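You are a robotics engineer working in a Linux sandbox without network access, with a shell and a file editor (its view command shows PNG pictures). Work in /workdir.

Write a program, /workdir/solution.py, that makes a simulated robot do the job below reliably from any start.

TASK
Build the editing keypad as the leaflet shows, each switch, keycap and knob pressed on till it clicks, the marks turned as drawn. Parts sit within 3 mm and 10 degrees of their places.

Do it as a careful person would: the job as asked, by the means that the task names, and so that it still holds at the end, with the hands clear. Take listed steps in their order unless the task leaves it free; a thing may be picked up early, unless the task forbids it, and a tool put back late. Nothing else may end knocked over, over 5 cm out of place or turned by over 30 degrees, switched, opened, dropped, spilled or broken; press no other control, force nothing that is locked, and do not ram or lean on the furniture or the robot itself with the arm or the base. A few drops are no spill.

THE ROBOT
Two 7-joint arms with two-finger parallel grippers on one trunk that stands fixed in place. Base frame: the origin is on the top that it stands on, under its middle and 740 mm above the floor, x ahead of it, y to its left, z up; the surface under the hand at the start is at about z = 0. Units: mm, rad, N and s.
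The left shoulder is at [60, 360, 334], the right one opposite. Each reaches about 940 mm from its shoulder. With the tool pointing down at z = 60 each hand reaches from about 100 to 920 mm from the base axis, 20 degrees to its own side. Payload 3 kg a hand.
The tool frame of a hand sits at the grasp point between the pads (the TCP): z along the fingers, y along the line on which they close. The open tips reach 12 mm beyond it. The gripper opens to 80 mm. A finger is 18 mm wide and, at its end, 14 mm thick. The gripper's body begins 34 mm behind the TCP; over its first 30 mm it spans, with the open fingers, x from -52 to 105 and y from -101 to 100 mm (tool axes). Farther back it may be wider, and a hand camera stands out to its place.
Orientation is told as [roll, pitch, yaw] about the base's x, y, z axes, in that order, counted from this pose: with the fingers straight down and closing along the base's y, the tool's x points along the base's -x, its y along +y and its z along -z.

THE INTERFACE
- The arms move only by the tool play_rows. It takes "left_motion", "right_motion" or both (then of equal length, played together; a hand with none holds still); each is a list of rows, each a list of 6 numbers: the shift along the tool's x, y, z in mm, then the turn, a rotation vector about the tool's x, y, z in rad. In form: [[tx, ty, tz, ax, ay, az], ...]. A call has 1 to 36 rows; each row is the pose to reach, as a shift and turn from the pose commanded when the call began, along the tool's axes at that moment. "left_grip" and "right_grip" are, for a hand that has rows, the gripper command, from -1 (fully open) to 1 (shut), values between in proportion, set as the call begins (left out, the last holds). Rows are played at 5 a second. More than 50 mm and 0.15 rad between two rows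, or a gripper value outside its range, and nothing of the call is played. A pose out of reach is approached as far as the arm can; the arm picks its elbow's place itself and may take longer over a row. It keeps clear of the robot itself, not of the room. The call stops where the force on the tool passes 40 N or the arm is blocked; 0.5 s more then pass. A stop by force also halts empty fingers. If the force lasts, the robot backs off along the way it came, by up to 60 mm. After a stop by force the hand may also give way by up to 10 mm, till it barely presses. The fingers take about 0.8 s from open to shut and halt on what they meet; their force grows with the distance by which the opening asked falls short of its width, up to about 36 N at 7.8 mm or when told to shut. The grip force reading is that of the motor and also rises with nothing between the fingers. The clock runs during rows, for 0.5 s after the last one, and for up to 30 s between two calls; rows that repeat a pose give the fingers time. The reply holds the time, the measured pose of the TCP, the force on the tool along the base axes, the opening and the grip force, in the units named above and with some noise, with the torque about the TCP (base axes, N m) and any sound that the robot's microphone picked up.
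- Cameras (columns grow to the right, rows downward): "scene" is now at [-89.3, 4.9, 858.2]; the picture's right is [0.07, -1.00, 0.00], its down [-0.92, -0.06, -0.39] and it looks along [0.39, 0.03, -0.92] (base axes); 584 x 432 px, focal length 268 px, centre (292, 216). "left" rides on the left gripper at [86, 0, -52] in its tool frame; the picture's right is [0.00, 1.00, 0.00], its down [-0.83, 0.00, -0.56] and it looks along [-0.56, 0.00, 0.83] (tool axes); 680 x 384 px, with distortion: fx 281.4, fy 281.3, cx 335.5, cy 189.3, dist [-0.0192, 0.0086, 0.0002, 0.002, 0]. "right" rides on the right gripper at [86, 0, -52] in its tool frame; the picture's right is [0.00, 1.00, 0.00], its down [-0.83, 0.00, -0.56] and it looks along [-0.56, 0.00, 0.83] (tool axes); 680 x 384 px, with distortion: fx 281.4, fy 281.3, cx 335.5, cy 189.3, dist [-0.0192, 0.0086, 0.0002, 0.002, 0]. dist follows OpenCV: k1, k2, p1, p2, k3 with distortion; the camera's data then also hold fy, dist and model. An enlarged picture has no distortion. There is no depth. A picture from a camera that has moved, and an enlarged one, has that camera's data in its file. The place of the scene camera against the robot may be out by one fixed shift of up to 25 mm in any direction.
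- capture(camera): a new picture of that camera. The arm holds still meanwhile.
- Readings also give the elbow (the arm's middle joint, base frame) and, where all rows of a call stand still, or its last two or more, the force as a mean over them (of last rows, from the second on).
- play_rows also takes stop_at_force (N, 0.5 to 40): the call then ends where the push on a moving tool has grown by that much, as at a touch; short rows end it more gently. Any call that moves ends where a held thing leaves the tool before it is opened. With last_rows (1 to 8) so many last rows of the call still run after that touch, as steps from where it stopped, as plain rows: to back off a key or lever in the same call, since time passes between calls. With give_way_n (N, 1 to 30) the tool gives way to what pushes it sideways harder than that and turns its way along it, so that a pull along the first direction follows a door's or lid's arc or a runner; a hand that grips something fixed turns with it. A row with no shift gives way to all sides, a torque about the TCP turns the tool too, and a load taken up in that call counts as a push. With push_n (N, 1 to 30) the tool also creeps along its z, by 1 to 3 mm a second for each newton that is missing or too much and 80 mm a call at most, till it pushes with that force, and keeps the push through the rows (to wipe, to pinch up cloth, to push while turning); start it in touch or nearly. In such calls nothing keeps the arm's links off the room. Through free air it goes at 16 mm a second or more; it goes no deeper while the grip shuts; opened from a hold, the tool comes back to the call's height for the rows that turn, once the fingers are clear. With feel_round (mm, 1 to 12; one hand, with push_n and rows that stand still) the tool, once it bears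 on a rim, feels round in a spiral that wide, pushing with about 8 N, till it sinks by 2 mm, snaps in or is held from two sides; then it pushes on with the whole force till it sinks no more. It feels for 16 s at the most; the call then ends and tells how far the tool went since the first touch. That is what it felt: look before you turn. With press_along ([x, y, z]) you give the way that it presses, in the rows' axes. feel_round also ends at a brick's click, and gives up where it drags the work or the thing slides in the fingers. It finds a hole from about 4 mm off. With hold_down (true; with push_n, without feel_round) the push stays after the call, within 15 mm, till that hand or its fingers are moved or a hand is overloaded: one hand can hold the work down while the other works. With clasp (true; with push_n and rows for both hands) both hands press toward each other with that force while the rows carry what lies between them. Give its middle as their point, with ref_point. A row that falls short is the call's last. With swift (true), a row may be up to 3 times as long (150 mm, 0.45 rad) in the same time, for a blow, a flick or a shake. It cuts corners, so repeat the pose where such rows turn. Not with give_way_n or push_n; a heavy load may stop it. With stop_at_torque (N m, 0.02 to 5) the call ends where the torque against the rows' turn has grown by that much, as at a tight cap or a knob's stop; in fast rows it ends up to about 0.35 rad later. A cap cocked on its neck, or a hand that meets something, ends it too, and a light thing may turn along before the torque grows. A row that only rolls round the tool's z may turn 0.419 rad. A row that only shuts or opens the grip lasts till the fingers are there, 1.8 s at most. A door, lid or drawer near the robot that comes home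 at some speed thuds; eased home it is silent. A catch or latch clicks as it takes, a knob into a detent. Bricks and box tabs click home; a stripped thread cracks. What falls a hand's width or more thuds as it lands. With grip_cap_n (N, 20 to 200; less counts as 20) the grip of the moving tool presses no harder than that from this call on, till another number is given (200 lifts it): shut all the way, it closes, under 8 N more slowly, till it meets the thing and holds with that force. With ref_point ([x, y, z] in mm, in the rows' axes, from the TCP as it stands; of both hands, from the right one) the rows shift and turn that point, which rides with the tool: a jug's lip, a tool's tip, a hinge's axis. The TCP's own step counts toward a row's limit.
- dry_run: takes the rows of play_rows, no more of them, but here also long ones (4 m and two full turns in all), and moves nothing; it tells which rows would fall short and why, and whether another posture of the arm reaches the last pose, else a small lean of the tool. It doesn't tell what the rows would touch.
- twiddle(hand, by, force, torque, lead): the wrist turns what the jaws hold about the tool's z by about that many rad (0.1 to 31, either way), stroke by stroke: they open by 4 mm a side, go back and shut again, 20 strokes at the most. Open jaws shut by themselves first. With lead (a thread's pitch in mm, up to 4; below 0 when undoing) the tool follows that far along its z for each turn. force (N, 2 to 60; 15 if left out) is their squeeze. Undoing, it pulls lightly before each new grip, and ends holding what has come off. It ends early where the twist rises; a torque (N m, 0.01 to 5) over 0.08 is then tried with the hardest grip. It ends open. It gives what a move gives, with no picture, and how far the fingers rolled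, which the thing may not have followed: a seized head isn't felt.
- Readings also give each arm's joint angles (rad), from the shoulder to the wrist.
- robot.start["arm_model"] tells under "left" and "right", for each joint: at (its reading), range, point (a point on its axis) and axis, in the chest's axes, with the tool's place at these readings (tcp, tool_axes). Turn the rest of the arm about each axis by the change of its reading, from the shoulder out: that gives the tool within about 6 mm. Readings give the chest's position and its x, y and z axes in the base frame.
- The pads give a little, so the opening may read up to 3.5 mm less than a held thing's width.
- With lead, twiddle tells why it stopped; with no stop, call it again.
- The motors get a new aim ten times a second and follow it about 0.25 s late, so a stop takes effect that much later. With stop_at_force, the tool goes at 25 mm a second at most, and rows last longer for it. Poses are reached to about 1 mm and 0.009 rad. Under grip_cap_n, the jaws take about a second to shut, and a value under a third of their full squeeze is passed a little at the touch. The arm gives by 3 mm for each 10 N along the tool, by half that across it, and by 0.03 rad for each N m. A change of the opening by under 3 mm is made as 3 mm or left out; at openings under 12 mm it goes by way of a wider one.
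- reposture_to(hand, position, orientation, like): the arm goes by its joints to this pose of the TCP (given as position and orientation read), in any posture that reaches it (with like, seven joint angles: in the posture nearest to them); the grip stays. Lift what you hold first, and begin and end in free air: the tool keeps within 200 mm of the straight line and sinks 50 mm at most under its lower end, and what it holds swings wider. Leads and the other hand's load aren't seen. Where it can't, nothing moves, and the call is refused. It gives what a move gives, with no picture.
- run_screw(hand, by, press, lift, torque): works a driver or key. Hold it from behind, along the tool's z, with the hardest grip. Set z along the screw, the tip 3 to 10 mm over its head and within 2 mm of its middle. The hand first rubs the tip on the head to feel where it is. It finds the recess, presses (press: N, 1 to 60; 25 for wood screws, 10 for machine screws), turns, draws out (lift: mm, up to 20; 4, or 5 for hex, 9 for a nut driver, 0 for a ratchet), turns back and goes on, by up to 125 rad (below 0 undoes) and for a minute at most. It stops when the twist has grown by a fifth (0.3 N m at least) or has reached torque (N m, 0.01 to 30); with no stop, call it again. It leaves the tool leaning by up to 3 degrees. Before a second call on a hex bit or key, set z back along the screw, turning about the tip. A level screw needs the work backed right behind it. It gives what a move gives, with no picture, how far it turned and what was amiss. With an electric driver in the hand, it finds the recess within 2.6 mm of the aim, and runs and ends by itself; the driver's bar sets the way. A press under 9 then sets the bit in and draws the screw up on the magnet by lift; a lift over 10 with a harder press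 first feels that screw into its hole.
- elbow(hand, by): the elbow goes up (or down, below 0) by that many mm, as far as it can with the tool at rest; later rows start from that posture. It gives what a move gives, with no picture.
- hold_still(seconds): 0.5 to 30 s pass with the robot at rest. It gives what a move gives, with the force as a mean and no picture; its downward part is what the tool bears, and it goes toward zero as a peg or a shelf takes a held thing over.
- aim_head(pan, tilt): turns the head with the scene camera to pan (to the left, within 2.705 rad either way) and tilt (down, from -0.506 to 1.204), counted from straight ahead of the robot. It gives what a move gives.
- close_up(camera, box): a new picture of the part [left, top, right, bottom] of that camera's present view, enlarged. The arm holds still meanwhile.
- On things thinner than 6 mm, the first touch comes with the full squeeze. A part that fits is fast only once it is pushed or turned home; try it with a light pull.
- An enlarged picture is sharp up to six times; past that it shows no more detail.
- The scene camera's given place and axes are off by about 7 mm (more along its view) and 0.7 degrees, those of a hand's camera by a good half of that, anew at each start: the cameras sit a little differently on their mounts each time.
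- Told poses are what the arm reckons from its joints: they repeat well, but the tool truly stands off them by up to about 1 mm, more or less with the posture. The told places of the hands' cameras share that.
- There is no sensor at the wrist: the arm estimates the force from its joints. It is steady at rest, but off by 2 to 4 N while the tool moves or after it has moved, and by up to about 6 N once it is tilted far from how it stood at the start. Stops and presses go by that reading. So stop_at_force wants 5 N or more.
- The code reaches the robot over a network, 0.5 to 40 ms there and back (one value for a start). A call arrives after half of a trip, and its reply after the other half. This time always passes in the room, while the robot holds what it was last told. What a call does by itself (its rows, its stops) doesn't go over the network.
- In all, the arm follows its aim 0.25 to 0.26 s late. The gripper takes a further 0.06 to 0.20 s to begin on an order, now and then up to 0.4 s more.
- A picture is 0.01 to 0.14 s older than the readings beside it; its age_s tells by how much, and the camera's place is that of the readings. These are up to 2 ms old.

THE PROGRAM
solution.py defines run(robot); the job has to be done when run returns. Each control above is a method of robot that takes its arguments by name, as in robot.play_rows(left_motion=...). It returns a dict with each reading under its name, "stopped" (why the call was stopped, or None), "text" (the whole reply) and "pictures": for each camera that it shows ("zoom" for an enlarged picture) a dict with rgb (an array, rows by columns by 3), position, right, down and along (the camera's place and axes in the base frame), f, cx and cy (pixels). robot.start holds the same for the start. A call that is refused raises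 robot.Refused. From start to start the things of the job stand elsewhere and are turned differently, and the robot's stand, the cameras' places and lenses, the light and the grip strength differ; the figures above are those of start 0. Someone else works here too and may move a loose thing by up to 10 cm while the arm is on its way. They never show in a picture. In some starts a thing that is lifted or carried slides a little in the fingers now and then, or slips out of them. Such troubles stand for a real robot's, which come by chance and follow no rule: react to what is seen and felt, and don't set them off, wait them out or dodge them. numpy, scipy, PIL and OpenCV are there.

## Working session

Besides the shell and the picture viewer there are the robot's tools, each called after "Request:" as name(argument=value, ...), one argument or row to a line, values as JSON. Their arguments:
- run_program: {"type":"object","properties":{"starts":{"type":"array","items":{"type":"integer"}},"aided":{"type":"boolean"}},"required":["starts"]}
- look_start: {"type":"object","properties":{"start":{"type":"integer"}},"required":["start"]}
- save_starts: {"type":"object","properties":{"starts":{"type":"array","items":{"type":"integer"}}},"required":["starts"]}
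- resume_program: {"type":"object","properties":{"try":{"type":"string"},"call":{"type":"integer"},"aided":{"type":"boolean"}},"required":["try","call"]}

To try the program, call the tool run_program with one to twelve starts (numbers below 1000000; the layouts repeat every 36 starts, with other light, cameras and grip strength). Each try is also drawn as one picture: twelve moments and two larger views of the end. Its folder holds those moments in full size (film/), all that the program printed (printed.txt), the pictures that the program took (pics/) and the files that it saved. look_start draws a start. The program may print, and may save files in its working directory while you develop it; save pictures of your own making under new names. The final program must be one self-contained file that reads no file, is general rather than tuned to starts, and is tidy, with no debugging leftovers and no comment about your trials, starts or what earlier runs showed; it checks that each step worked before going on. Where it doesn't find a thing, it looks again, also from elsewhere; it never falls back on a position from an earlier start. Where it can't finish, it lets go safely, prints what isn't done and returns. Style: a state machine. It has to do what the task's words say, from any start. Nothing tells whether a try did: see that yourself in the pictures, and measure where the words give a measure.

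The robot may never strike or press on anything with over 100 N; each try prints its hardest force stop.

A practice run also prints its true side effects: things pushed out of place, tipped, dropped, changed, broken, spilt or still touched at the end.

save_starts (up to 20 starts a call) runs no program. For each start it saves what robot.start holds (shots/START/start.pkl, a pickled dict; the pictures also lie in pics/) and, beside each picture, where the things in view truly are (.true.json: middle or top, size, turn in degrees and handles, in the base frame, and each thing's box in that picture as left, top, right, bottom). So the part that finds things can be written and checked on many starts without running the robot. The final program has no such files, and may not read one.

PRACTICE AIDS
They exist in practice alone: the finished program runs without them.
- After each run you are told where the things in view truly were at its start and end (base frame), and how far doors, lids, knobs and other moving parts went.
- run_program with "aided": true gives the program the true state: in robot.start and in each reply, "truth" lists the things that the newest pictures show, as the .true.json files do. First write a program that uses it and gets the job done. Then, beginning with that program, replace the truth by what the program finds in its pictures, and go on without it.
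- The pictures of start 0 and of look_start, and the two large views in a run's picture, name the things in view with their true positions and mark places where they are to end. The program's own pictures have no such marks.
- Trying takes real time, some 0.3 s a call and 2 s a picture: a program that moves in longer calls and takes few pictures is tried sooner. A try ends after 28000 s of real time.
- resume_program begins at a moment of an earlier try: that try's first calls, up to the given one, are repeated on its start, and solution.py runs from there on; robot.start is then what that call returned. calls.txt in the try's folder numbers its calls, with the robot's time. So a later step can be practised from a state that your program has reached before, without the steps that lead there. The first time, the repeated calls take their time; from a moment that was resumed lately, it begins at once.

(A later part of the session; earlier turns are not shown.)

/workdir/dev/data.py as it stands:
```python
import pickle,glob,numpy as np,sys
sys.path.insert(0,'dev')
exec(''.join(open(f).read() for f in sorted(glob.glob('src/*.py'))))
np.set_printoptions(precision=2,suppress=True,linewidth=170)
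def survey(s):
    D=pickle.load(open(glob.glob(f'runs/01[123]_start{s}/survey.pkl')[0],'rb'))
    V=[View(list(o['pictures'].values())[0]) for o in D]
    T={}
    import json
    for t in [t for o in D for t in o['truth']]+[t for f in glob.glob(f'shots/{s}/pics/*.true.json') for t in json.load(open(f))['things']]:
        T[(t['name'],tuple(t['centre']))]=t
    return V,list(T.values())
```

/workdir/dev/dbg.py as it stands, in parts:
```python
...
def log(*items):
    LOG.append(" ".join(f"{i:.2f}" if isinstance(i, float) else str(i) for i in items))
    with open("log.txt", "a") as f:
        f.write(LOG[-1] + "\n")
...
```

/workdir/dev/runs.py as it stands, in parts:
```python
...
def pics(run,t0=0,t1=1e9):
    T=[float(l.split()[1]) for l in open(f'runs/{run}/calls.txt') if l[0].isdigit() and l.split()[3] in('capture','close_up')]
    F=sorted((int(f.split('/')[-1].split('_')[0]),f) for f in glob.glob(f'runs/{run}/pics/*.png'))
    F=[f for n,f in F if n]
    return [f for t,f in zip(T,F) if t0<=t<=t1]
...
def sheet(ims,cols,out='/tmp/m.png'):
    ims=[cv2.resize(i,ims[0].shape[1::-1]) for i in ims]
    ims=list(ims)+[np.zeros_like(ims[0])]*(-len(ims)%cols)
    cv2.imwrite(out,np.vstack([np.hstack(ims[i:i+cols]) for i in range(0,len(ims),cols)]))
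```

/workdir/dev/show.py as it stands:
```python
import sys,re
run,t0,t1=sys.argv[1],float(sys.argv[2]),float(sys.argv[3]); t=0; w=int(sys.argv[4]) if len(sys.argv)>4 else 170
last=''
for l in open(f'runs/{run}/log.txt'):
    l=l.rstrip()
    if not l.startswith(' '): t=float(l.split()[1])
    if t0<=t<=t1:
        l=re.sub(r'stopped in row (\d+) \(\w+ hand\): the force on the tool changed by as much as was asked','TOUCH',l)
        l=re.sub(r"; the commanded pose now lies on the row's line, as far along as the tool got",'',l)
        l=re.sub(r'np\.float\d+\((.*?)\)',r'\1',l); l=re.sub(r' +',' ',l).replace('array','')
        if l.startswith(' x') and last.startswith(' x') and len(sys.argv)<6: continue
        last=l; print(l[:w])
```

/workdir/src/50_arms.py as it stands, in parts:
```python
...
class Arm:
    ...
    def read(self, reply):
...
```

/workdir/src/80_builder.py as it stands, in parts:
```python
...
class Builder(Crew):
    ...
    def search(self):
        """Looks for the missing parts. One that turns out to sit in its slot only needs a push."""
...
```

```bash
cd /workdir && cat > /tmp/a.py <<'EOF'
exec(open('/workdir/dev/runs.py').read())
run='037_start227'
P=pics(run,1095,1125)
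print(P)
ims=[cv2.resize(cv2.imread(f),(500,400)) for f in P[:8]]
sheet(ims,4)
EOF
python /tmp/a.py; ls runs/037_start227; python dev/brief.py 'runs/037_start227*' | head -40
```

```text
['runs/037_start227/pics/1175_zoom.png', 'runs/037_start227/pics/1178_zoom.png', 'runs/037_start227/pics/1181_zoom.png', 'runs/037_start227/pics/1184_zoom.png', 'runs/037_start227/pics/1197_zoom.png', 'runs/037_start227/pics/1200_zoom.png', 'runs/037_start227/pics/1203_zoom.png', 'runs/037_start227/pics/1206_zoom.png']
calls.txt
film
film.png
log.txt
pics
printed.txt
solution.py
== runs/037_start227
 <find_case> <survey>
91 x15 l swit(306,-190)>s1 z0.0 w14.4 h0.2,-0.7/1.0 T2.8 H-0.1* a0.3/0.8
131 l swit(272,125)>s2 z-0.3 w14.4 <FORCED> <DROP> <search> S S E[sw z24.3 t1 0.84;sw z24.3 t1 0.84]
162 x4 l swit(181,-85)>Non z0.2 w14.4
194 l swit(309,-90)>s2 z-0.1 w14.4 h0.6,-0.8/1.0 T0.4 C2.1 H-0.1* a0.1/0.8
222 l swit(337,265)>s3 z0.2 w14.4 h0.5,-0.4/1.0 T0.5 C0.8 <!!> C3.0 H0.1* a0.4/0.8
255 l swit(280,-36)>s4 z0.0 w14.4 h0.3,-0.7/1.0 T0.7 C1.0 C2.6 H-0.2* a0.1/0.8
291 l swit(433,133)>s5 z0.4 w14.4 h0.2,-0.5/1.0 T3.3 H-0.3* a0.5/0.8
319 r swit(269,202)>s8 z1.5 w14.4 h0.1,1.0/0.8 T0.3 C3.3 H0.1* a0.2/1.0
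360 r swit(292,301)>s9 z0.0 w14.4 h0.2,0.3/0.9 T0.9 C3.3 H0.4* a0.6/1.0
393 r swit(154,261,-0.5)>Non z0.0 w14.4 <search> S
430 l swit(320,116)>s6 z-0.1 w14.4 <FORCED> <DROP> <search> S S E[sw z24.1 t1 0.89;sw z24.1 t1 0.9]
471 x10 l swit(232,-104)>Non z0.3 w14.7
499 l swit(311,-89)>s6 z0.4 w14.4 h0.6,-0.6/1.0 T0.8 C3.3 H-0.4* a0.1/0.8
528 l swit(111,210,-0.5)>Non
535 x4 l swit(110,208,0.6)>Non z-0.1 w14.4
566 l swit(319,116)>s7 z0.1 w14.4 h0.2,-0.5/1.0 T0.8 C2.8 H-0.0* a0.1/0.8
594 l gree(267,85)>gre z-0.1 w17.1 h0.1,-0.3/1.0 T2.8 P4.1* a0.5/1.0
614 l blac(395,-221)>bla z0.6 w17.1 h0.2,-0.4/1.0 T3.0 P4.5* a0.8/1.0
638 l blue(413,-259)>blu z-0.4 w17.1 h0.2,-0.3/1.0 T2.8 P4.0* a0.5/1.0
660 l purp(362,-119)>pur z0.3 w17.1 <FORCED> <DROP> <search> S
679 l purp(289,-91)>pur z0.0 w17.1 h0.2,-0.1/1.0 T2.8 P4.2* a0.4/1.0
699 l pink(462,-94)>pin z0.5 w17.1 h-0.1,-0.5/1.0 T2.6 P4.2* a0.1/1.0
724 l whit(448,-159)>whi z-0.3 w17.1 <ASIDE>
751 x9 l whit(399,-131)>Non z-0.1 w17.1
774 l whit(368,-181)>whi z1.2 w17.1 <FORCED> <DROP> <search> S S E[wh z24.2 t2 0.96;wh z24.2 t2 0.97]
807 x9 l whit(231,-158)>Non z0.4 w17.1
831 l whit(309,-113)>whi z-0.1 w17.1 h0.2,-0.5/1.0 T2.7 P4.0* a0.4/1.0
851 l oran(74,-187,-0.3)>Non z0.2 w17.1
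875 l oran(311,-108)>ora z-0.4 w17.1 h0.1,-0.7/1.0 T2.8 P4.0* a0.7/1.0
894 r red(502,-225,-0.3)>Non z0.2 w17.1
931 l red(391,-222)>red z1.5 w17.1 h-0.1,-0.4/1.0 T2.6 P3.9* a0.3/1.0
966 l yell(427,21)>Non z-0.2 w17.1
987 l yell(379,60)>yel z-0.3 w17.1 h0.5,-0.2/1.0 T2.9 P4.1* a0.7/1.0
1010 l knob(381,-13)>k1 z-0.2 w21.0 h-0.4,-0.1/1.0 T2.0 P14.8* a0.8/1.0
1033 l knob(239,-261)>k2 z0.1 w21.3 <FORCED> <DROP> <search> S S E[kn z24.0 t2 0.76;kn z23.7 t180 0.8]
1063 x15 l knob(217,-32,-0.5)>Non z0.2 w21.3 <search> S E[kn z-4.9 t20 0.57] S S E[kn z-11.7 t115 0.25] S E[kn z-9.4 t31 0.18] E[kn z5.3 t64 0.27] S S E[kn z-8.1 t88 0.62] S E[kn z-11.1 t53 0.16] S S S S S S S S S S E[kn z19.5 t170 0.49] E[kn z-10.8 t67 0.32] E[kn z19.6 t86 0.41] E[kn z-5.5 t53 0.27] S S S S S E[kn z-2.4 t22 0.33] S S S S S S E[kn z-9.2 t93 0.34] S S S S S <search> S S E[kn z-4.3 t93 0.53] E[kn z9.3 t52 0.27;kn z31.9 t163 0.26] E[kn z-6.7 t89 0.51] E[kn z-3.5 t87 0.3] E[kn z-9.0 t128 0.12] S E[kn z-5.5 t88 0.55] E[kn z-10.6 t73 0.3] E[kn z10.8 t138 0.34;kn z21.1 t65 0.22] S E[kn z-9.9 t124 0.16] E[kn z5.1 t52 0.24] S S E[kn z-10.5 t43 0.58] E[kn z37.0 t148 0.32;kn z23.7 t37 0.39] S E[kn z-8.8 t101 0.15] S E[kn z-0.6 t65 0.29;kn z12.0 t69 0.33] E[kn z-11.3 t128 0.45] E[kn z12.9 t93 0.44;kn z10.0 t132 0.34] S E[kn z34.8 t132 0.11;kn z11.8 t75 0.32] E[kn z20.4 t62 0.34;kn z14.3 t105 0.37] S S S E[kn z-3.9 t64 0.31] E[kn z38.4 t152 0.33;kn z28.1 t134 0.37] S E[kn z24.1 t140 0.35] E[kn z-8.8 t134 0.42] S E[kn z-10.8 t112 0.16] S S S E[kn z9.7 t79 0.51] E[kn z-12.4 t68 0.32] E[kn z-8.0 t135 0.28] E[kn z19.2 t86 0.35] S E[kn z25.3 t119 0.68] S S E[kn z-11.2 t72 0.26] E[kn z-0.2 t88 0.26] E[kn z-3.8 t146 0.35] S S E[kn z-7.0 t156 0.42] E[kn z-5.4 t32 0.11] S E[kn z-8.4 t164 0.41] S S S S S E[kn z-4.5 t120 0.36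] E[kn z-7.6 t11 0.43] E[kn z-5.8 t95 0.42] E[kn z22.2 t63 0.51] E[kn z-3.9 t12 0.38] S S S S S end 2785.90
```

View /tmp/m.png

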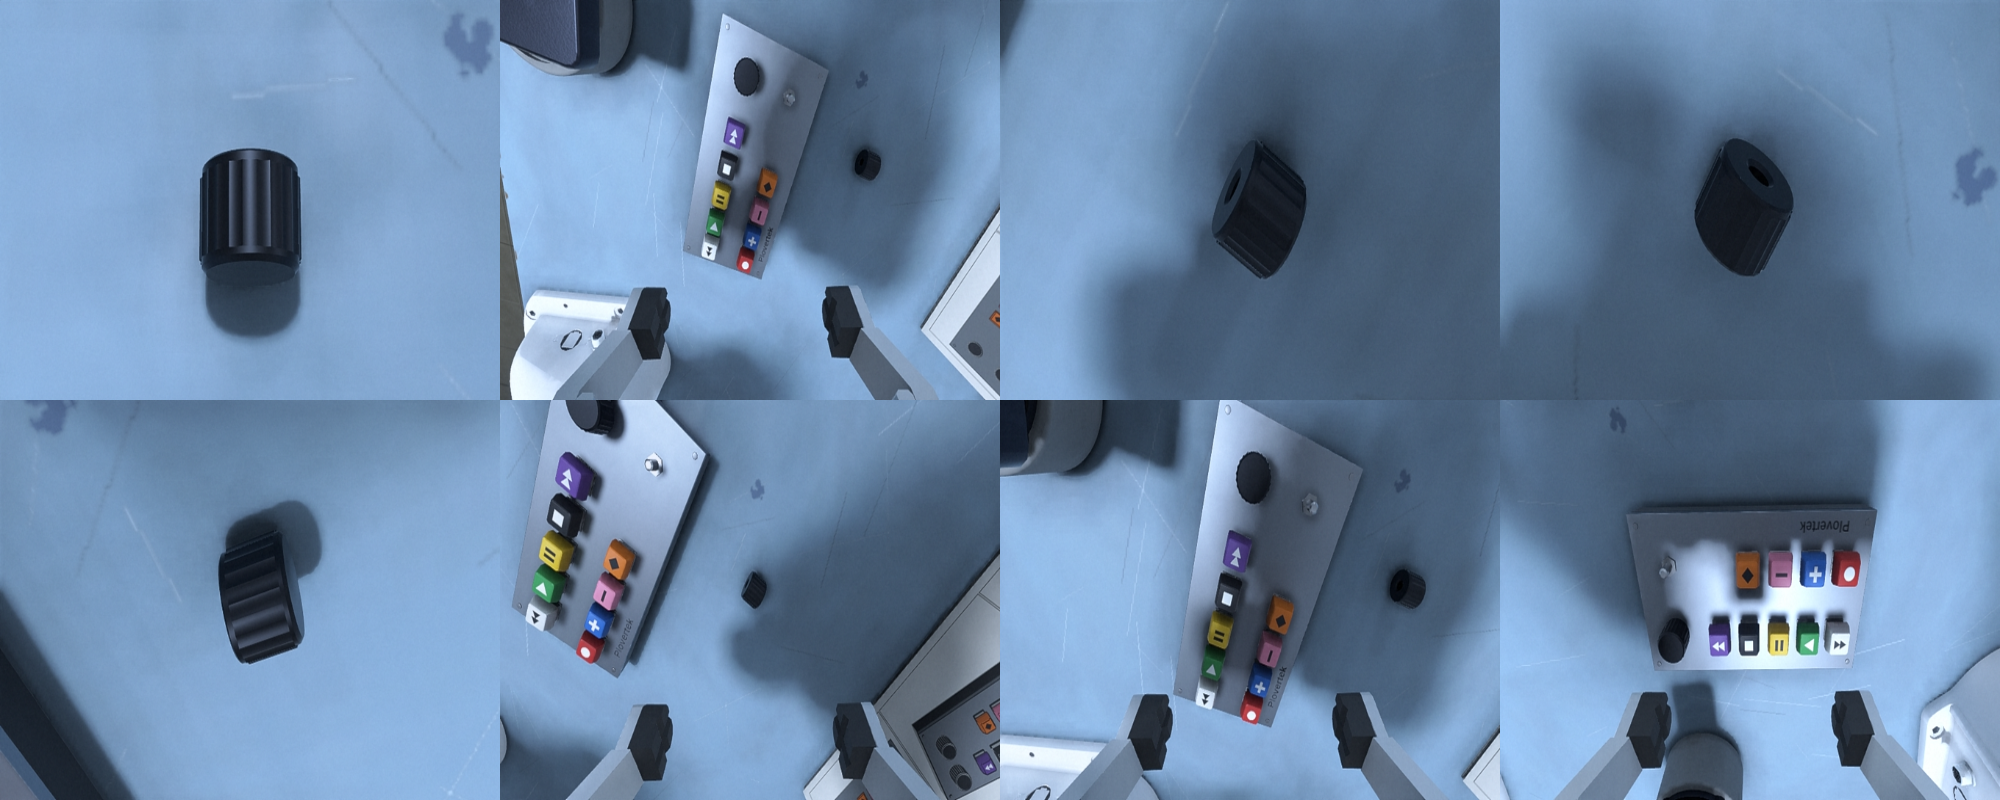

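```bash
cd /workdir && python dev/brief.py 'runs/037_start219*' | tail -14 | cut -c1-900; python dev/show.py 037_start219 849 1300 | grep -v ' odd \| x left\| x right' | cut -c1-240 | head -120
```

```text
657 l pink(394,214)>pin z0.3 w16.9 h0.5,-0.5/1.0 T2.5 P4.1* a0.8/1.0
680 l oran(272,-133)>ora z-0.2 w16.9 <FORCED> <DROP> <search> S S E[or z-1.5 t175 0.82]
713 x10 l oran(207,-58,-0.5)>Non z0.4 w17.2 <search> S E[or z0.3 t106 0.94]
768 x14 l oran(310,-104,-0.5)>Non z0.3 w17.4
797 l oran(279,-64)>ora z0.7 w16.9 h0.8,-0.4/1.0 T2.3 P4.1* a0.6/1.0
820 r blue(277,221)>blu z0.2 w16.9 h-0.1,-0.4/1.0 T2.5 P4.7* a0.7/1.0
849 r yell(139,-17,-0.3)>Non z4.5 w16.1 <DROP> <search> S S E[ye z20.3 t168 0.39] E[ye z-10.2 t54 0.38] S E[ye z8.0 t59 0.15;ye z17.0 t54 0.51] E[ye z13.2 t123 0.27;ye z35.4 t135 0.32] E[ye z-0.4 t108 0.19] S E[ye z0.0 t179 0.8]
1000 x38 r gree(165,185)>Non z-0.3 w17.2
1029 r gree(372,189)>gre z-0.2 w16.9 <FORCED> <DROP>
1048 r purp(82,24,-0.5)>Non z0.1 w0.0 <lose> <survey> <search> S E[ye z11.1 t47 0.31] S E[ye z24.0 t50 0.49;ye z35.6 t39 0.96]
1133 x10 r yell(291,100)>Non z0.3 w16.9 <search> S S E[ye z-0.0 t78 0.28] E[ye z21.6 t91 0.34] E[ye z1.5 t58 0.3;ye z35.6 t18 0.49] S E[ye z38.0 t53 0.26;ye z33.3 t22 0.49] E[ye z14.5 t95 0.27;ye z35.7 t135 0.33] E[ye z36.5 t22 0.15;ye z17.1 t54 0.49] E[ye z-0.3 t110 0.19] S E[ye z-0.1 t179 0.78]
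1310 x58 r gree(371,-29)>gre z-0.2 w16.9 h-0.6,-0.3/1.0 T2.8 P3.9* a0.3/1.0
1341 x3 r purp(115,30,0.3)>Non z0.1 w16.9
1363 r purp(253,-37)>pur z-0.4 w16.9 h-0.9,-0.4/1.0 T1.7 P3.7* a0.4/1.0 <survey> <search> S S E[ye z1.1 t95 0.28] E[ye z10.8 t57 0.36] S E[ye z30.2 t133 0.33;ye z35.9 t136 0.31] E[ye z33.9 t24 0.14;ye z19.5 t126 0.42] E[ye z-7.2 t139 0.17] E[ye z26.8 t83 0.34;ye z32.6 t40 0.33] S E[ye z0.2 t179 0.81] <survey> <search> S S E[ye z12.7 t58 0.32] E[ye z18.3 t50 0.36] S E[ye z18.0 t114 0.35;ye z36.5 t140 0.28] E[ye z7.8 t62 0.14;ye z15.0 t54 0.4] E[ye z0.4 t25 0.3;ye z33.2 t39 0.33] S E[ye z-0.1 t180 0.78] <finish> end 1700.20
take 855.00
 creep [-0.46 0.34 0.5 ] [-0.02 -0.06 0.31]
 gripped 4.50 16.10
carry 861.20
 . right 862.30 stopped in row 4 (right hand): the held thing left the tool; the commanded pose is now the measured one None [152.2 -23.5 65.5] [-0.5 0.2 -0.4] 0.00
mishap 862.30
 MISHAP 0.00 [152.2 -23.1 65.3]
choose 864.20
search 864.20
 case [225.82 92.04 0.14] 168.19 [ 0.42 0.45 -0.3 ]
 suspects []
 suspects [(0.33, 64, 16, 8), (0.18, 48, -3, 8), (0.1, 100, 12, 8), (0.09, 176, 8, 8), (0.08, 100, -27, 8), (0.07, 64, -23, 8)]
 examined [64.2 16.9 8. ] [55.2 37.9 23. ] [('yellow keycap', ([55.97, 47.5 , 26.95]), 20.3, 168, 0.39)]
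 examined [48.2 -3.1 8. ] [ 36.2 -24.1 -7. ] [('yellow keycap', ([ 32.33, -29.27, 2.9 ]), -10.2, 54, 0.38)]
 suspects [(0.18, 273, 132, 34), (0.17, 237, 84, 34), (0.17, 261, 144, 8), (0.15, 257, 40, 34), (0.14, 285, 176, 8), (0.13, 251, 110, 48)]
 examined [273.82 132.04 34. ] [273.82 132.04 34. ] [('yellow keycap', ([256.89, 147.41, 21.44]), 8.0, 59, 0.15), ('yellow keycap', ([281.86, 125.04, 27.67]), 17.0, 54, 0
 examined [237.82 84.04 34. ] [237.82 84.04 34. ] [('yellow keycap', ([230.86, 102.09, 23.48]), 13.2, 123, 0.27), ('yellow keycap', ([240.72, 91.58, 44.31]), 35.4, 135, 0
 examined [261.82 144.04 8. ] [282.82 165.04 11. ] [('yellow keycap', ([287.38, 172.21, 10.76]), -0.4, 108, 0.19)]
 case [225.42 91.64 0.9 ] 168.20 [-0.41 -0.4 0.75]
 parts [('green', 164, 185), ('knob', 358, -128), ('knob', 363, 306), ('purpl', 75, 0)] ['yellow keycap']
 suspects [(0.38, 45, 53, 8), (0.38, 43, 55, 8), (0.2, 320, 396, 8), (0.2, 317, 398, 8), (0.2, 320, 397, 8), (0.2, 318, 397, 8)]
 examined [45.02 53.41 8. ] [45.02 53.41 11. ] [('yellow keycap', ([42.79, 56.37, 5.24]), 0.0, 179, 0.8)]
choose 1000.50
 JOB right green keycap [164.87 185.49 13.3 1.12 0. ] -> None [370. 190. 13.3 7.65 0. ] 1
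approach 1010.00
 seen [-0.46 1.06 -0. ] 0.90
take 1012.90
 creep [-0.1 0.15 -0.2 ] [0.23 0.11 0.2 ]
 gripped -0.30 17.20
carry 1017.80
set_down 1021.60
 creep [ 1. -0.3 -0.5] [0.11 0.23 0.33]
 set down [371.03 189.58 5.1 ] [('green keycap', ([371.86, 189.4 , -0. ]))]
choose 1028.90
 JOB right green keycap [371.86 189.4 13.3 -3.34 0. ] -> green keycap [266.89 61.52 49.1 2.94 0. ] 1
approach 1028.90
 seen [-0.57 -0.54 0. ] 1.00
take 1034.70
 creep [ 0.51 -0.36 -0.2 ] [-0.17 -0.11 -0.05]
 gripped -0.20 16.90
carry 1039.80
 FORCED [273.7 69.1 77.8]
mishap 1046.00
 MISHAP 0.00 [273.6 69.1 77.8]
choose 1047.80
 JOB right purple keycap [82.33 24.07 16.08 -3.46 -0.5 ] -> None [289.26 -79.84 16.08 2.94 -0.5 ] 1
approach 1058.50
 seen [-0.7 0.16 0. ] 0.99
take 1064.50
 creep [-0.53 -0.03 0.12] [-0.22 0.11 0.13]
 gripped 0.12 0.00
lose 1072.90
choose 1072.90
 stuck yellow keycap [42.79 56.37 5.24] 0
survey 1072.90
 case [225.31 91.58 1.18] 168.20 [-0.11 -0.06 0.28]
 parts [('purpl', 114, 28), ('knob', 358, -129), ('knob', 363, 306)] ['green keycap', 'yellow keycap']
choose 1086.00
search 1086.00
 case [225.5 92.04 0.22] 168.17 [ 0.2 0.46 -0.96]
 suspects [(1.0, 74, 0, 5)]
 examined [74.65 0.5 5.4 ] [83.65 21.5 26.4 ] [('yellow keycap', ([88.38, 17.86, 22.41]), 11.1, 47, 0.31)]
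 suspects [(0.7, 300, 100, 47), (0.24, 62, 20, 8), (0.22, 46, 0, 8), (0.12, 102, 12, 8), (0.1, 166, 28, 8), (0.09, 98, -23, 8)]
 examined [300.55 100.06 47.63] [300.55 100.06 47.63] [('yellow keycap', ([288.09, 112.46, 37.02]), 24.0, 50, 0.49), ('yellow keycap', ([289.69, 100.3 , 45.67]), 35.6, 39
choose 1132.90
 JOB right yellow keycap [290.74 99.78 56.82 -0.2 0. ] -> None [371.89 -22.39 15.88 7.65 0.67] 1
approach 1132.90
take 1142.00
 creep [0.16 0.12 0.18] [-0. 0.17 0.08]
 gripped 0.28 16.90
carry 1146.40
set_down 1150.90
 creep [ 0.33 -1.19 -0.58] [ 0.14 0.12 -0.03]
 . right 1156.20 TOUCH None [372.4 -18.8 15.7] [-2.1 -0.2 3.1] 16.90
 set down [370.48 -26.7 7.56] [('green keycap', ([371.25, -28.94, -0. ]))]
choose 1158.80
search 1158.80
 case [225.69 91.73 0.2 ] 168.22 [ 0.19 -0.31 -0.03]
 suspects []
 suspects [(0.24, 62, 20, 8), (0.23, 46, 0, 8), (0.2, 275, 104, 47), (0.13, 102, 12, 8), (0.11, 166, 28, 8), (0.09, 98, -23, 8)]
 examined [62.65 20.5 8. ] [53.65 41.5 17. ] [('yellow keycap', ([62.15, 33.16, 11.15]), -0.0, 78, 0.28)]
 examined [46.65 0.5 8. ] [43.65 21.5 29. ] [('yellow keycap', ([44.2 , 11.22, 30.81]), 21.6, 91, 0.34)]
 examined [275.48 104.76 47.77] [275.48 104.76 47.77] [('yellow keycap', ([270.06, 124.71, 52.48]), 41.5, 58, 0.3), ('yellow keycap', ([273.18, 101.29, 44.4 ]), 35.6, 18,
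 suspects [(0.2, 226, 115, 48), (0.17, 239, 83, 34), (0.17, 270, 131, 34), (0.16, 263, 143, 8), (0.14, 255, 39, 34), (0.14, 286, 175, 8)]
 examined [226.91 115.77 48.07] [226.91 115.77 48.07] [('yellow keycap', ([215.14, 135.8 , 48.82]), 38.0, 53, 0.26), ('yellow keycap', ([232.25, 111.42, 41.78]), 33.3, 22
 examined [239.47 83.73 34. ] [239.47 83.73 34. ] [('yellow keycap', ([232.86, 99.94, 24.59]), 14.5, 95, 0.27), ('yellow keycap', ([240.73, 91.54, 44.56]), 35.7, 135, 0.3
 examined [270.94 131.73 34. ] [270.94 131.73 34. ] [('yellow keycap', ([259.51, 147.89, 46.12]), 36.5, 22, 0.15), ('yellow keycap', ([281.94, 124.82, 27.75]), 17.1, 54, 
 examined [263.07 143.73 8. ] [284.07 164.73 11. ] [('yellow keycap', ([287.28, 172.11, 10.74]), -0.3, 110, 0.19)]
 case [225.36 91.64 1.03] 168.19 [-0.34 -0.1 0.84]
 parts [('purpl', 114, 28), ('green', 371, -28), ('knob', 358, -128), ('knob', 363, 306)] ['yellow keycap']
 suspects [(0.38, 45, 53, 8), (0.38, 43, 55, 8), (0.2, 320, 396, 8), (0.2, 317, 398, 8), (0.2, 318, 397, 8), (0.2, 320, 397, 8)]
 examined [45.02 53.41 8. ] [45.02 53.41 11. ] [('yellow keycap', ([42.6 , 56.43, 5.1 ]), -0.1, 179, 0.78)]
```

```bash
cd /workdir && python dev/show.py 037_start219 845 863 200 all | cut -c1-240; python dev/show.py 037_start219 1058 1073 200 all | cut -c1-240; cat src/70_plans.py
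```

```text
check 848.80
 after [ 0.65 -0.16 -0. ] 0.36 1.00
choose 848.80
 JOB right yellow keycap [138.83 -17.47 15.4 -3.61 -0.3 ] -> None [253.41 -40.71 15.4 2.94 -0.3 ] 1
approach 848.80
 seen [ 0.53 0.52 -0. ] 1.00
take 855.00
 creep [-0.46 0.34 0.5 ] [-0.02 -0.06 0.31]
 gripped 4.50 16.10
carry 861.20
 . right 862.30 stopped in row 4 (right hand): the held thing left the tool; the commanded pose is now the measured one None [152.2 -23.5 65.5] [-0.5 0.2 -0.4] 0.00
mishap 862.30
 MISHAP 0.00 [152.2 -23.1 65.3]
approach 1058.50
 seen [-0.7 0.16 0. ] 0.99
take 1064.50
 creep [-0.53 -0.03 0.12] [-0.22 0.11 0.13]
 gripped 0.12 0.00
lose 1072.90
choose 1072.90
 stuck yellow keycap [42.79 56.37 5.24] 0
survey 1072.90
 case [225.31 91.58 1.18] 168.20 [-0.11 -0.06 0.28]
 parts [('purpl', 114, 28), ('knob', 358, -129), ('knob', 363, 306)] ['green keycap', 'yellow keycap']


# ---------------------------------------------------------------- plans

PLAY = 7.5  # how much wider than a part the fingers open for it
PITCHES = (-0.5, 0.85)  # beyond these the camera or the back of the hand meets the table
# Ways to lean the hand: its pitch; how far the fingers lap over the part's middle; and how far the hand stays
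# to one side, as a share of what the open fingers allow, so that one of them sweeps the part in.
LEANS = [(0, 9, 0), (0, 5, 0), (0, 13, 0), (-0.3, 6, 0), (0.35, 6, 0), (0.6, 5, 0)]
LEANS += itertools.product((-0.5, 0.85, 0.95), (8, 5, 2.5), (0,))
LEANS += itertools.product((-0.5, 0.85, 0.95), (10, 7), (0.5, -0.5, 1, -1))
SKEWS = (0, 0.2, -0.2, 0.4, -0.4, 0.6, -0.6)


class Grip:
    """A way to take something: the tool's stance, the thing's width between the fingers, and how far it lies
    from their middle. They open to `gape` to take it, and to `opening` to let it go."""

    def __init__(self, at, width, aside=0.0, awkwardness=0.0):
        self.at, self.width, self.aside, self.awkwardness = at, width, aside, awkwardness
        self.opening, self.gape = width + PLAY, width + PLAY + 2 * abs(aside)

    def holding(self, pose):
        """Where a thing that lies at this pose will be in the tool's axes once the fingers have shut."""
        return (pose_of(self.at).inverse() @ pose).moved((0, -self.aside, 0))


def finger_edge(pitch, height):
    """How far the fingers of a leaning hand reach ahead of the tool's origin, this high over their lowest corner."""
    sine, cosine = np.sin(abs(pitch)), np.cos(pitch)
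    return TIPS * sine - 9 * cosine + min(height / max(sine, 0.01), 18) * cosine


def grips(points, yaws, tips, skews=(0,), leans=LEANS, awkward=0.0):
    """Grips on the body that the points span, with the tool at about one of these yaws and the finger tips
    at one of these heights."""
    found, middle = [], (points.min(0) + points.max(0)) / 2
    for yaw, skew in itertools.product(yaws, skews):
        ahead, across = turn((0, 0, yaw + skew))[:2, :2].T
        width = np.ptp(points[:, :2] @ across)
        for (pitch, lap, side), z in itertools.product(leans, tips):
            aside, height = side * (80 - PLAY - width) / 2, z + TIPS * np.cos(pitch) + 9 * abs(np.sin(pitch))
            short = (finger_edge(pitch, max(middle[2] - z, 2)) - lap) * (-1 if pitch < 0 else 1)
            awkwardness = abs(pitch) + 2 * abs(skew) + 0.01 * (lap - 9) ** 2 + 0.7 * abs(side) + 0.15 * (z - tips[0])
            at = stance((*middle[:2] + short * ahead - aside * across, height), yaw + skew, pitch)
            found.append(Grip(at, width, aside, awkward + awkwardness))
    return found


def part_grips(part, plain=False):
    """Grips that close on two opposite sides of a part, however it lies; if `plain`, only upright, square ones."""
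    kind, axes = part.kind, part.pose.R.T
    if kind.period:
        sides = [axis for axis in axes if abs(axis[2]) < 0.72]
    else:
        sides = disc(1)[:12] if abs(axes[2, 2]) > 0.9 else [np.cross(axes[2], UP), axes[2]]
    yaws = [np.arctan2(side[1], side[0]) + flip for side in sides for flip in (QUARTER, -QUARTER)]
    if plain:
        return grips(part.pose(kind.points), yaws, [kind.tips], leans=LEANS[:1])
    points = part.pose(kind.points)
    tips = np.arange(part.bottom + (0.8 if part.standing else 1.2), points[:, 2].max() - 6, 2.5)
    return grips(points, yaws, tips[:3] if part.standing else tips, SKEWS if len(sides) < 3 else (0,))


class Job:
    """One carry: the arm takes the part with this grip to the stance `goal`, over a slot or on a free spot.
    Without a part, it slides the case by its shafts. Of the jobs of two arms, the one of less `cost` is preferred."""

    def __init__(self, part, grip, goal, slot=None, cost=0.0):
        self.part, self.grip, self.goal, self.slot, self.cost = part, grip, goal, slot, cost
        self.held = part and grip.holding(part.pose)
        self.way, self.tries = None, 0
        self.case_seen = False  # whether the case has just been measured from elsewhere than over the slot

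    def follow(self, part):
        """Moves the grip to where a standing part has been seen to be."""
        shift, yaw = part.pose.p - self.part.pose.p, part.pose.yaw - self.part.pose.yaw
        yaw = wrap(yaw, part.kind.period) if part.kind.period and self.slot else 0
        self.grip.at = self.grip.at + np.r_[shift[:2], 0, yaw, 0]
        self.part = part


class Planner:
    """Finds ways and jobs for one arm that keep clear of the bench and that the arm can reach."""

    def __init__(self, arm, bench):
        self.arm, self.bench = arm, bench
        self.setbacks = []  # the stances in which something went wrong

    def mistrust(self, at):
        return sum(np.linalg.norm((at - bad)[:2]) < 12 and abs(wrap(at[3] - bad[3])) + abs(at[4] - bad[4]) < 0.25
                   for bad in self.setbacks)

    def trouble_with(self, grip):
        return grip.awkwardness + 2 * self.mistrust(grip.at) + max(0, self.arm.strain(hover(grip.at))) / 30

    def reaches(self, at, strain=55.0):
        """Whether a stance lies within the span of the arm and the turn of its wrist, with at most this strain,
        and keeps the forearm well over the bench."""
        wrist = self.arm.wrist(at)
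        return (np.linalg.norm(wrist) < 700 - 70 * abs(at[4]) and wrist[2] + SHOULDER_Z > 105
                and abs(self.arm.twist(at)) < 2.75 and self.arm.strain(hover(at)) < strain and self.mistrust(at) < 2)

    def fits(self, at, opening, spare=None, strain=55.0):
        return self.reaches(at, strain) and self.bench.room(at, opening, spare) > 0

    def easiest(self, stances):
        """Those of the stances that the open hand fits in; first the ones that don't strain the arm."""
        return sorted((at for at in stances if self.fits(at, 80)), key=lambda at: max(0, self.arm.strain(at)))

    def way(self, goal, before=()):
        """Waypoints to above `goal`, from where the arm is or from the end of the path `before`; or None."""
        arm, over = self.arm, hover(goal)
        start = before[-1] if before else arm.at
        hub = np.r_[arm.ready[:2], max(start[2], over[2])]
        swing = np.linspace(*[(arm.bearing(at), arm.wound(at)[3]) for at in (start, over)], 5)
        paths = [[over], [np.r_[hub, start[3:]], np.r_[hub, goal[3:]], over],
                 [arm.porch(bearing, yaw, 150) for bearing, yaw in swing] + [over]]
        paths += [[arm.swung(backed(at, 15), angle) for angle, _ in swing] + [over] for at in (start, over) if at[4]]
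        traces = [[start] + arm.trace(path, 30, 0.2, start) for path in paths]
        least = min(0, self.bench.room(start, 40) - 1)
        for path, trace in sorted(zip(paths, traces), key=lambda pair: max(0, *map(arm.strain, pair[1])) // 15):
            if all(self.bench.room(at, 40) > least for at in trace):
                trouble = arm.trouble([*before, *path, goal])
                if trouble: log("      x", arm.side, goal, len(path), str(trouble)[:150])  #DBG
                if not trouble:
                    return path
        return None

    def viewpoints(self, point, height):
        """Stances at this height from which the hand's camera sees a point well, each from another side."""
        arm, choices, sides = self.arm, [], []
        offsets = at_height(grid((-150, -150), (150, 150), 25), height - point[2])
        for turned, pitch in itertools.product((0, -1.9, 1.5, -1, 0.8, -2.8), (0.15, 0.6, -0.2)):
            yaw = arm.bearing(point) + arm.sign * turned
            camera = tool_pose(point, yaw, pitch) @ arm.mount
            x, y, z = camera.inverse()(point - offsets).T
            for offset in offsets[(np.abs(x) < 0.7 * z) & (y > -0.4 * z) & (y < 0.15 * z)]:
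                at, side = stance(point + offset, yaw, pitch), camera.p + offset - point
                cost = np.linalg.norm(offset[:2]) / 60 + 0.1 * abs(turned) + 2 * abs(pitch - 0.15)
                choices.append((cost + max(0, arm.strain(at)) / 20, at, side / np.linalg.norm(side)))
        for _, at, side in sorted(choices, key=lambda choice: choice[0]):
            if all(side @ other < 0.82 for other in sides) and self.fits(at, 80):
                sides.append(side)
                yield at

    def over_slot(self, slot, case, margin=0.0):
        """The stances in which the fingers can bring a part into a slot: they close across the rows."""
        position = case((*slot.home.p[:2], slot.rim + slot.kind.tips + TIPS))
        stances = [stance(position, case.yaw + yaw) for yaw in (0, np.pi)]
        return [at for at in stances if self.reaches(at, -margin) and self.bench.hand_room(at, 30) > margin]

    def takes(self, part, spare):
        """The upright, square grips with which the hand gets at a standing part."""
        return (grip for grip in part_grips(part, plain=True) if self.fits(grip.at, grip.gape, spare, 15))

    def placings(self, part, slots, spare):
        """Jobs that take a standing part straight to one of these slots."""
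        case, period = self.bench.case, part.kind.period
        for grip, slot in itertools.product(self.takes(part, spare), slots):
            for goal in self.over_slot(slot, case) if slot.kind is part.kind else ():
                if not period or abs(wrap(part.pose.yaw + goal[3] - grip.at[3] - case.yaw, period)) < 0.1:
                    yield Job(part, grip, goal, slot)

    def fitting(self, parts, slots):
        """The placings of all these parts, the handiest first."""
        def effort(job):
            arm, take, goal = self.arm, job.grip.at, job.goal
            turns = np.abs(np.diff([arm.wound(at)[3] for at in (arm.at, take, goal)])).sum()
            return (slots.index(job.slot) + turns + 0.3 * abs(arm.twist(goal)) + np.linalg.norm((take - goal)[:2]) / 200
                    + 5 * (self.mistrust(take) + self.mistrust(goal)))

        return sorted((job for part in parts for job in self.placings(part, slots, part)), key=effort)

    def landings(self, part, held, opening, pitch, spots, drawback):
        """Stances of this pitch that set a held part on one of the spots, the best first.
        `drawback` tells how bad it is to leave the part at a pose."""
        found = []
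        for rank, spot in enumerate(spots):
            for yaw in self.bench.case.yaw + np.arange(4) * QUARTER:
                tool = tool_pose((0, 0, 0), yaw, pitch)
                lowest = min((tool @ held)(part.kind.points)[:, 2].min(), tool(hand_points(opening))[:, 2].min() - 0.5)
                at = stance((*spot - (tool @ held)(part.kind.middle)[:2], -lowest), yaw, pitch)
                if self.fits(at, opening + 4, part, 0):
                    found.append((abs(self.arm.twist(at)) + 0.7 * rank + drawback(pose_of(at) @ held), at))
            if sum(cost < 0.7 * rank + 2 for cost, _ in found) > 3:
                break
        return [at for cost, at in sorted(found, key=lambda entry: entry[0]) if cost < np.inf]

    def shifting(self, part, spots, drawback):
        """Jobs that bring a part to one of these spots, and as far toward upright as the hand can roll it."""
        choices, across = [], max(0, -self.arm.sign * part.middle[1] - 150) / 200
        for grip in part_grips(part):
            axis = pose_of(grip.at).R.T @ part.pose.R[:, 2]
            pitch = np.clip(np.arctan2(axis[0], -axis[2]), *PITCHES) if abs(axis[1]) < 0.8 else grip.at[4]
            tilt = np.arccos(np.clip(tool_pose((0, 0, 0), 0, pitch).R[2] @ axis, -1, 1))
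            choices.append((self.trouble_with(grip) + 3 * tilt, grip, pitch))
        choices.sort(key=lambda choice: choice[0])
        possible = ((cost, grip, pitch) for cost, grip, pitch in choices if self.fits(grip.at, grip.gape, part))
        for cost, grip, pitch in itertools.islice(possible, 60):
            for goal in self.landings(part, grip.holding(part.pose), grip.opening, pitch, spots, drawback)[:2]:
                yield Job(part, grip, goal, cost=cost + across)

    def sliding(self, target):
        """Jobs that slide the case to this pose by both its shafts, or else by one."""
        case, leans = self.bench.case, [lean for lean in LEANS if not lean[2]]
        ends = [case(at_height(disc(3, 8) + spot, SHAFT_Z - 4)) for spot in SHAFTS]
        choices = grips(np.vstack(ends), (case.yaw, case.yaw + np.pi), [PLATE_Z + 5], leans=leans)
        for end in ends:
            choices += grips(end, np.arange(12) * np.pi / 6, [PLATE_Z + 5], leans=leans, awkward=1.5)
        for grip in sorted(choices, key=self.trouble_with):
            grip.opening = grip.gape = grip.gape + 5
            goal = stance_of(target @ case.inverse() @ pose_of(grip.at))
            if self.fits(grip.at, grip.gape) and self.reaches(goal) and self.bench.hand_room(goal, grip.gape) > 0:
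                yield Job(None, grip, goal, cost=self.trouble_with(grip))

    def first_possible(self, jobs):
        """The first of the jobs for which the arm has a way to the thing and on to the goal."""
        ways = {}
        for job in itertools.islice(jobs, 400):
            at = job.grip.at.tobytes()
            if self.mistrust(job.goal) < 2 and len(ways) < 60:
                job.way = ways[at] = ways[at] if at in ways else self.way(job.grip.at)
                if job.way and self.way(job.goal, job.way + [job.grip.at, job.way[-1]]):
                    return job
                if job.way:
                    self.setbacks.append(job.goal)
        return None
```

```bash
cd /workdir && cat src/50_arms.py
```

```text
# ---------------------------------------------------------------- arms

TIPS = 12.5   # how far the finger tips reach beyond the tool's origin
CARRY = 68.0  # the height of the tool at which a held part clears everything on the case
SHOULDER_Z, WRIST_BACK, WRIST_ASIDE = 334.0, 207.0, 88.0  # the wrist's middle lies behind the tool and off its axis
HAND_TOP = np.array([300.0, 45.0])  # how far the rim at the top of the wrist lies behind the tool, and off its axis

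# The gripper as blocks (lowest and highest corner, tool axes): body, the box on its back, camera, wrist.
HAND_BLOCKS = np.array([[(-22, -102, -110), (22, 102, -34)], [(-52, -18, -77), (-28, 18, -40)],
                        [(70, -16, -80), (94, 16, -43)], [(94, -16, -80), (107, 16, -54)],
                        [(-60, -60, -250), (60, 60, -110)]], float)
FINGER_BLOCKS = np.array([[(-9, 0, -9), (9, 14.5, TIPS)], [(-10.5, 4, -34), (10.5, 25.5, -6)]], float)
HAND_POINTS = np.vstack([grid(*block, spacing) for block, spacing in zip(HAND_BLOCKS, (15, 12, 14, 14, 60))]
                        + [at_height(disc(90), -112)])
FINGER_POINTS = np.vstack([grid(*block, spacing) for block, spacing in zip(FINGER_BLOCKS, (5, 11))])
PALM, *FINGER = [prism(rectangle(low[0], high[0], low[1], high[1]), low[2], high[2])
                 for low, high in (HAND_BLOCKS[0], *FINGER_BLOCKS)]


def hand_points(opening):
    finger = FINGER_POINTS + (0, opening / 2, 0)
    return np.vstack([HAND_POINTS, finger, finger * (1, -1, 1)])


def stance(position, yaw, pitch=0.0):
    """A pose of the tool as (x, y, z, yaw, pitch)."""
    return np.r_[position, yaw, pitch]


def pose_of(at):
    return tool_pose(at[:3], at[3], at[4])


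def stance_of(pose):
    return stance(pose.p, pose.yaw, np.arcsin(pose.R[2, 0]))


def at_level(at, z):
    return np.r_[at[:2], z, at[3:]]


def raised(at, by):
    return at_level(at, at[2] + by)


def backed(at, rise):
    """The stance in which the hand is this much higher, drawn back along its fingers."""
    return at + np.r_[rise * np.tan(at[4]) * np.array([np.cos(at[3]), np.sin(at[3])]), rise, 0, 0]


def hover(at):
    """The stance from which the tool comes down on this one."""
    return backed(at, max(CARRY - at[2], min(30, 90 - at[2]), 0))


def sweep(at, opening, shutting):
    """Points of the hand in a stance and on its way down to it; if it is `shutting`, also between its fingers."""
    between = grid((-9, -opening / 2, -9), (9, opening / 2, TIPS), 6)
    points = pose_of(at)(np.vstack([hand_points(opening)] + [between] * shutting))
    rises = (0, 9, 18, 32) if at[4] and at[2] < 50 else (0,)
    return np.vstack([points + (backed(at, rise) - at)[:3] for rise in rises])


def zoom_box(view, points, margin):
    """The part of a camera's view that holds these points with `margin` mm round them."""
    pixels = view.project(points)
    pad = margin * view.scale(np.mean(points, 0))
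    low, high = pixels.min(0) - pad, pixels.max(0) + pad
    half = view.size / 2 * np.clip(((high - low) / view.size).max(), 1 / 6, 1)
    middle = np.clip((low + high) / 2, half, view.size - half)
    return [int(round(value)) for value in np.r_[middle - half, middle + half]]


class Arm:
    """One arm with its gripper and camera."""

    def __init__(self, robot, side):
        self.robot, self.side, self.sign = robot, side, 1 if side == "left" else -1
        self.shoulder = np.array(robot.start["arm_model"][side]["point"][0][:2])
        self.clicked, self.shut = False, False
        self.read(robot.start)
        self.aim = self.pose
        self.lens = View(robot.start["pictures"][side])
        self.mount = self.pose.inverse() @ self.lens.told
        self.fix, self.calibrated = np.zeros(6), False
        self.ready = stance((330, 0, 200), 0)
        self.park = stance((330, 560 * self.sign, 240), 0.6 * self.sign)

    def read(self, reply):
        axes = Rotation.from_euler("xyz", reply[self.side + "_orientation"]).as_matrix() @ TOOL_DOWN
        self.pose = Pose(reply[self.side + "_position"], axes)
        self.width, self.joints = reply[self.side + "_width"], reply[self.side + "_joint angles"]
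        self.force = np.array(reply[self.side + "_contact_force"])  #DBG
        self.stopped = reply["stopped"]
        self.clicked = self.clicked or "snap" in str(reply.get("heard"))
        self.time = reply["time"]  #DBG
        if self.stopped or reply.get("heard"): log("   .", self.side, self.time, self.stopped, reply.get("heard"), self.pose.p, self.force, self.width)  #DBG

    @property
    def at(self):
        return stance_of(self.aim)

    @property
    def holding(self):
        return self.shut and self.width > 4

    @property
    def slouches(self):
        """Whether the elbow has drifted so far aside that joints may meet their limits."""
        return max(abs(self.joints[2]), abs(self.joints[4])) > 0.6

    def bearing(self, at):
        return np.arctan2(*(at[:2] - self.shoulder)[::-1])

    def twist(self, at):
        """How far a stance turns the wrist from the middle of its range."""
        return wrap(at[3] - self.bearing(at) + self.sign * QUARTER / 2)

    def wrist(self, at):
        """Where a stance puts the middle of the wrist, counted from the shoulder."""
        tool = pose_of(at).moved(-np.r_[self.shoulder, SHOULDER_Z])
        inward = tool.inverse().p[:2]
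        return tool((*WRIST_ASIDE * inward / np.linalg.norm(inward), -WRIST_BACK))

    def strain(self, at):
        """By how much a stance brings the wrist nearer to the shoulder than the arm folds.
        Fingers that point away from the shoulder need more room."""
        outward = -np.sin(at[4]) * np.cos(at[3] - self.bearing(at))
        return 214 + 120 * max(0, outward) - np.linalg.norm(self.wrist(at))

    def porch(self, bearing, yaw, z):
        """A stance at this bearing from the shoulder in which the arm is free to swing round."""
        return stance((*self.shoulder + 330 * np.array([np.cos(bearing), np.sin(bearing)]), z), yaw)

    def swung(self, at, bearing):
        """The same stance, swung round the shoulder to this bearing."""
        swing = bearing - self.bearing(at)
        return np.r_[self.shoulder + turn(swing * UP)[:2, :2] @ (at[:2] - self.shoulder), at[2], at[3] + swing, at[4]]

    def wound(self, at):
        """The same stance with its yaw counted within the range of the wrist."""
        return np.r_[at[:3], self.bearing(at) - self.sign * QUARTER / 2 + self.twist(at), at[4]]

    def trace(self, path, step, swing, start=None):
        """Stances along the path from where the arm is, no more than `step` mm and `swing` rad apart."""
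        here, trace = self.wound(self.at if start is None else start), []
        for there in map(self.wound, path):
            if np.linalg.norm(there[:2] - here[:2]) < 30 and abs(wrap(there[3] - here[3])) < 0.3:
                there[3] = here[3] + wrap(there[3] - here[3])
            count = max(1, int(np.ceil(max(np.linalg.norm((there - here)[:3]) / step,
                                           np.linalg.norm((there - here)[3:]) / swing))))
            trace += list(np.linspace(here, there, count + 1)[1:])
            here = there
        return trace

    def rows(self, trace, swing):
        """The rows that play a trace. If the tool has been knocked askew, they first turn it back by easy steps."""
        steps = [self.aim.step_to(pose_of(at)) for at in trace]
        shares = np.linspace(0, 1, 2 + int(np.linalg.norm(steps[0][3:]) / (swing + 0.01)))[1:-1]
        return {self.side + "_motion": [step.tolist() for step in (*np.outer(shares, steps[0]), *steps)]}

    def trouble(self, path):
        """What keeps the arm from following the path, or None."""
        try:
            reply = self.robot.dry_run(**self.rows(self.trace(path, 150, 0.7), 0.7))
        except self.robot.Refused as refusal:
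            return str(refusal)
        return reply.get(self.side + " hand would fall short")

    def move(self, *path, rest=0, opening=None, step=45.0, **options):
        """Follows the path and stays at its end for `rest` rows; tells whether the tool got there."""
        trace = self.trace(path, step, 0.135)
        trace += trace[-1:] * rest
        if opening is not None:
            options[self.side + "_grip"], self.shut = 1 - opening / 40, opening == 0
        for first in range(0, len(trace), 32):
            piece = trace[first:first + 32]
            reply = self.robot.play_rows(**self.rows(piece, 0.135), **options)
            self.read(reply)
            self.aim = pose_of(piece[-1])
            miss = 0 if "stop_at_force" in options else apart(self.aim, self.pose)
            if not self.stopped and miss > 5: log("   ASTRAY", self.aim.step_to(self.pose), np.array(self.joints), {k: v for k, v in reply.items() if not k.startswith(("left_", "right_", "chest", "head", "text", "pictures", "time"))})  #DBG
            if self.stopped or miss > 3.5 or "commanded pose" in reply["text"]:
                self.aim = self.pose
            if self.stopped or miss > 8:
                return False
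        return True

    def creep(self, goal, heights, tolerance, point=np.zeros(3)):
        """Comes down on a stance by way of these heights over it, trimming its aim at each so that
        `point` (tool axes) gets to where it should. The last step is repeated if it ends too far off."""
        trim = np.zeros(5)
        for height in (*heights, *heights[-1:] * 3):
            wanted = backed(goal, height)
            if not self.move(wanted + trim, step=4, stop_at_force=8):
                return False
            miss = self.pose(point) - pose_of(wanted)(point)
            if np.linalg.norm(miss) > 8:
                self.aim = self.pose
                return False
            trim[:4] -= 0.5 * np.r_[miss, wrap(self.pose.yaw - wanted[3])]
            if height == heights[-1] and np.all(np.abs(miss) < tolerance):
                break
        log("    creep", self.pose(point) - pose_of(wanted)(point), np.degrees(pose_of(wanted).step_to(self.pose)[3:]))  #DBG
        return True

    def touch_down(self, z, force=6):
        """Sinks slowly toward this height until the tool meets something with this force."""
        self.move(at_level(self.at, z), step=1.3, stop_at_force=force)

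    def circle(self, z, radius):
        """Sinks toward this height and draws a small circle, so that a part that bears on a rim finds its way in."""
        centre = at_level(self.at, z)
        ring = [centre + np.r_[offset, 0, 0, 0] for offset in disc(radius, 8) if radius]
        self.move(centre, *ring, *ring[:1], centre, step=1.0, stop_at_force=28)

    def grip(self, opening):
        """Takes any load off the tool, then opens or shuts the fingers."""
        if self.pose.p[2] - self.at[2] > 1:
            self.move(at_level(self.at, self.pose.p[2]))
        self.move(raised(self.at, 0.4 if opening else 0), rest=2, opening=opening)

    def rise(self, z=CARRY):
        """Draws back along the fingers to this height, unless the tool is there already."""
        return self.at[2] > z - 1 or self.move(backed(self.at, z - self.at[2]), step=20, rest=1)

    def draw_back(self, z):
        """Brings the hand toward the robot; tells whether nothing stopped it. Near the wall it first rises
        to this height, leaning back so that its top gets no nearer to the cabinet that hangs there."""
        def top(lean):
            return HAND_TOP @ (np.cos(lean), np.sin(lean))

        x, y, start, yaw, pitch = self.at
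        leans = np.linspace(-pitch, 0.8, 11)[1:] if x > 520 and start < z else []
        path = [stance((x, y, min(z, start - 1 + top(-pitch) - top(lean))), yaw, -lean) for lean in leans]
        self.move(*path, stance((min(x, 380), y, z if path else start), yaw), rest=1, step=25)
        return not self.stopped

    def reposture(self, at):
        """Goes to a stance in free air with the elbow up; tells whether that was possible."""
        at = self.wound(at)
        reach, rise = np.linalg.norm(at[:2] - self.shoulder) - WRIST_ASIDE, at[2] + WRIST_BACK - SHOULDER_Z
        span = min(np.hypot(reach, rise), 715)
        lift = np.arctan2(reach, rise) - np.arccos(np.clip((span ** 2 - 47600) / (653 * span), -1, 1)) - 0.255
        bend = np.pi + 0.467 - np.arccos(np.clip((260900 - span ** 2) / 256600, -1, 1))
        like = [-self.sign * self.bearing(at), lift, 0, min(bend, 3), 0, np.pi - lift - bend,
                self.sign * (at[3] - self.bearing(at))]
        try:
            self.read(self.robot.reposture_to(hand=self.side, position=at[:3].tolist(), like=list(map(float, like)),
                                              orientation=[0.0, float(at[4]), float(wrap(at[3]))]))
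        except self.robot.Refused:
            log("   reposture refused", np.array(self.joints), __import__("sys").exc_info()[1])  #DBG
            return False
        self.aim = self.pose
        return not self.stopped

    def look(self, points=None, margin=0.0):
        """A picture from the hand's camera, enlarged round `points` if they are given."""
        if points is None:
            picture = self.robot.capture(camera=self.side)["pictures"][self.side]
        else:
            self.lens.camera = (self.pose @ self.mount).nudged(self.fix)
            box = zoom_box(self.lens, np.array(points), margin)
            picture = self.robot.close_up(camera=self.side, box=box)["pictures"]["zoom"]
        view = View(picture, self.fix)
        view.tool = view.told @ self.mount.inverse()
        fingers = [view.tool @ Pose.flat(0, 0, 0, yaw) @ Pose((0, self.width / 2, 0)) for yaw in (0, np.pi)]
        view.screens = [(PALM, view.tool)] + [(solid, finger) for solid in FINGER for finger in fingers]
        return view
```

```bash
cd /workdir && python - <<'EOF'
import glob,re
rows=[]
for f in sorted(glob.glob('runs/0[23]*/log.txt')):
    L=open(f).read().split('\n')
    job=None
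    for i,l in enumerate(L):
        if 'JOB' in l: job=l
        if l.strip().startswith('gripped'):
            z,w=map(float,l.split()[1:3])
            nxt=[x for x in L[i+1:i+60] if re.match(r'(mishap|aim|set_down|lose|choose)',x) or 'FORCED' in x][:1]
            m=re.search(r'JOB (\w+) ([\w ]+?) \[([^\]]*)\]',job)
            at=list(map(float,m.group(3).split()))
            rows.append((f[5:17],m.group(2),at[4],z,w,nxt[0].split()[0] if nxt else ''))
import collections
print(len(rows))
for lo,hi in((-9,-1),(-1,1),(1,2),(2,3),(3,99)):
    for tilt in (0,1):
        R=[r for r in rows if lo<=r[3]<hi and (r[2]!=0)==tilt]
        print(lo,hi,'tilt' if tilt else 'flat',len(R),collections.Counter(r[5] for r in R))
for r in rows:
    if r[3]>2.2 or r[5]=='lose': print(r)
EOF
```

```text
Traceback (most recent call last):
  File "<stdin>", line 9, in <module>
ValueError: could not convert string to float: '['
```

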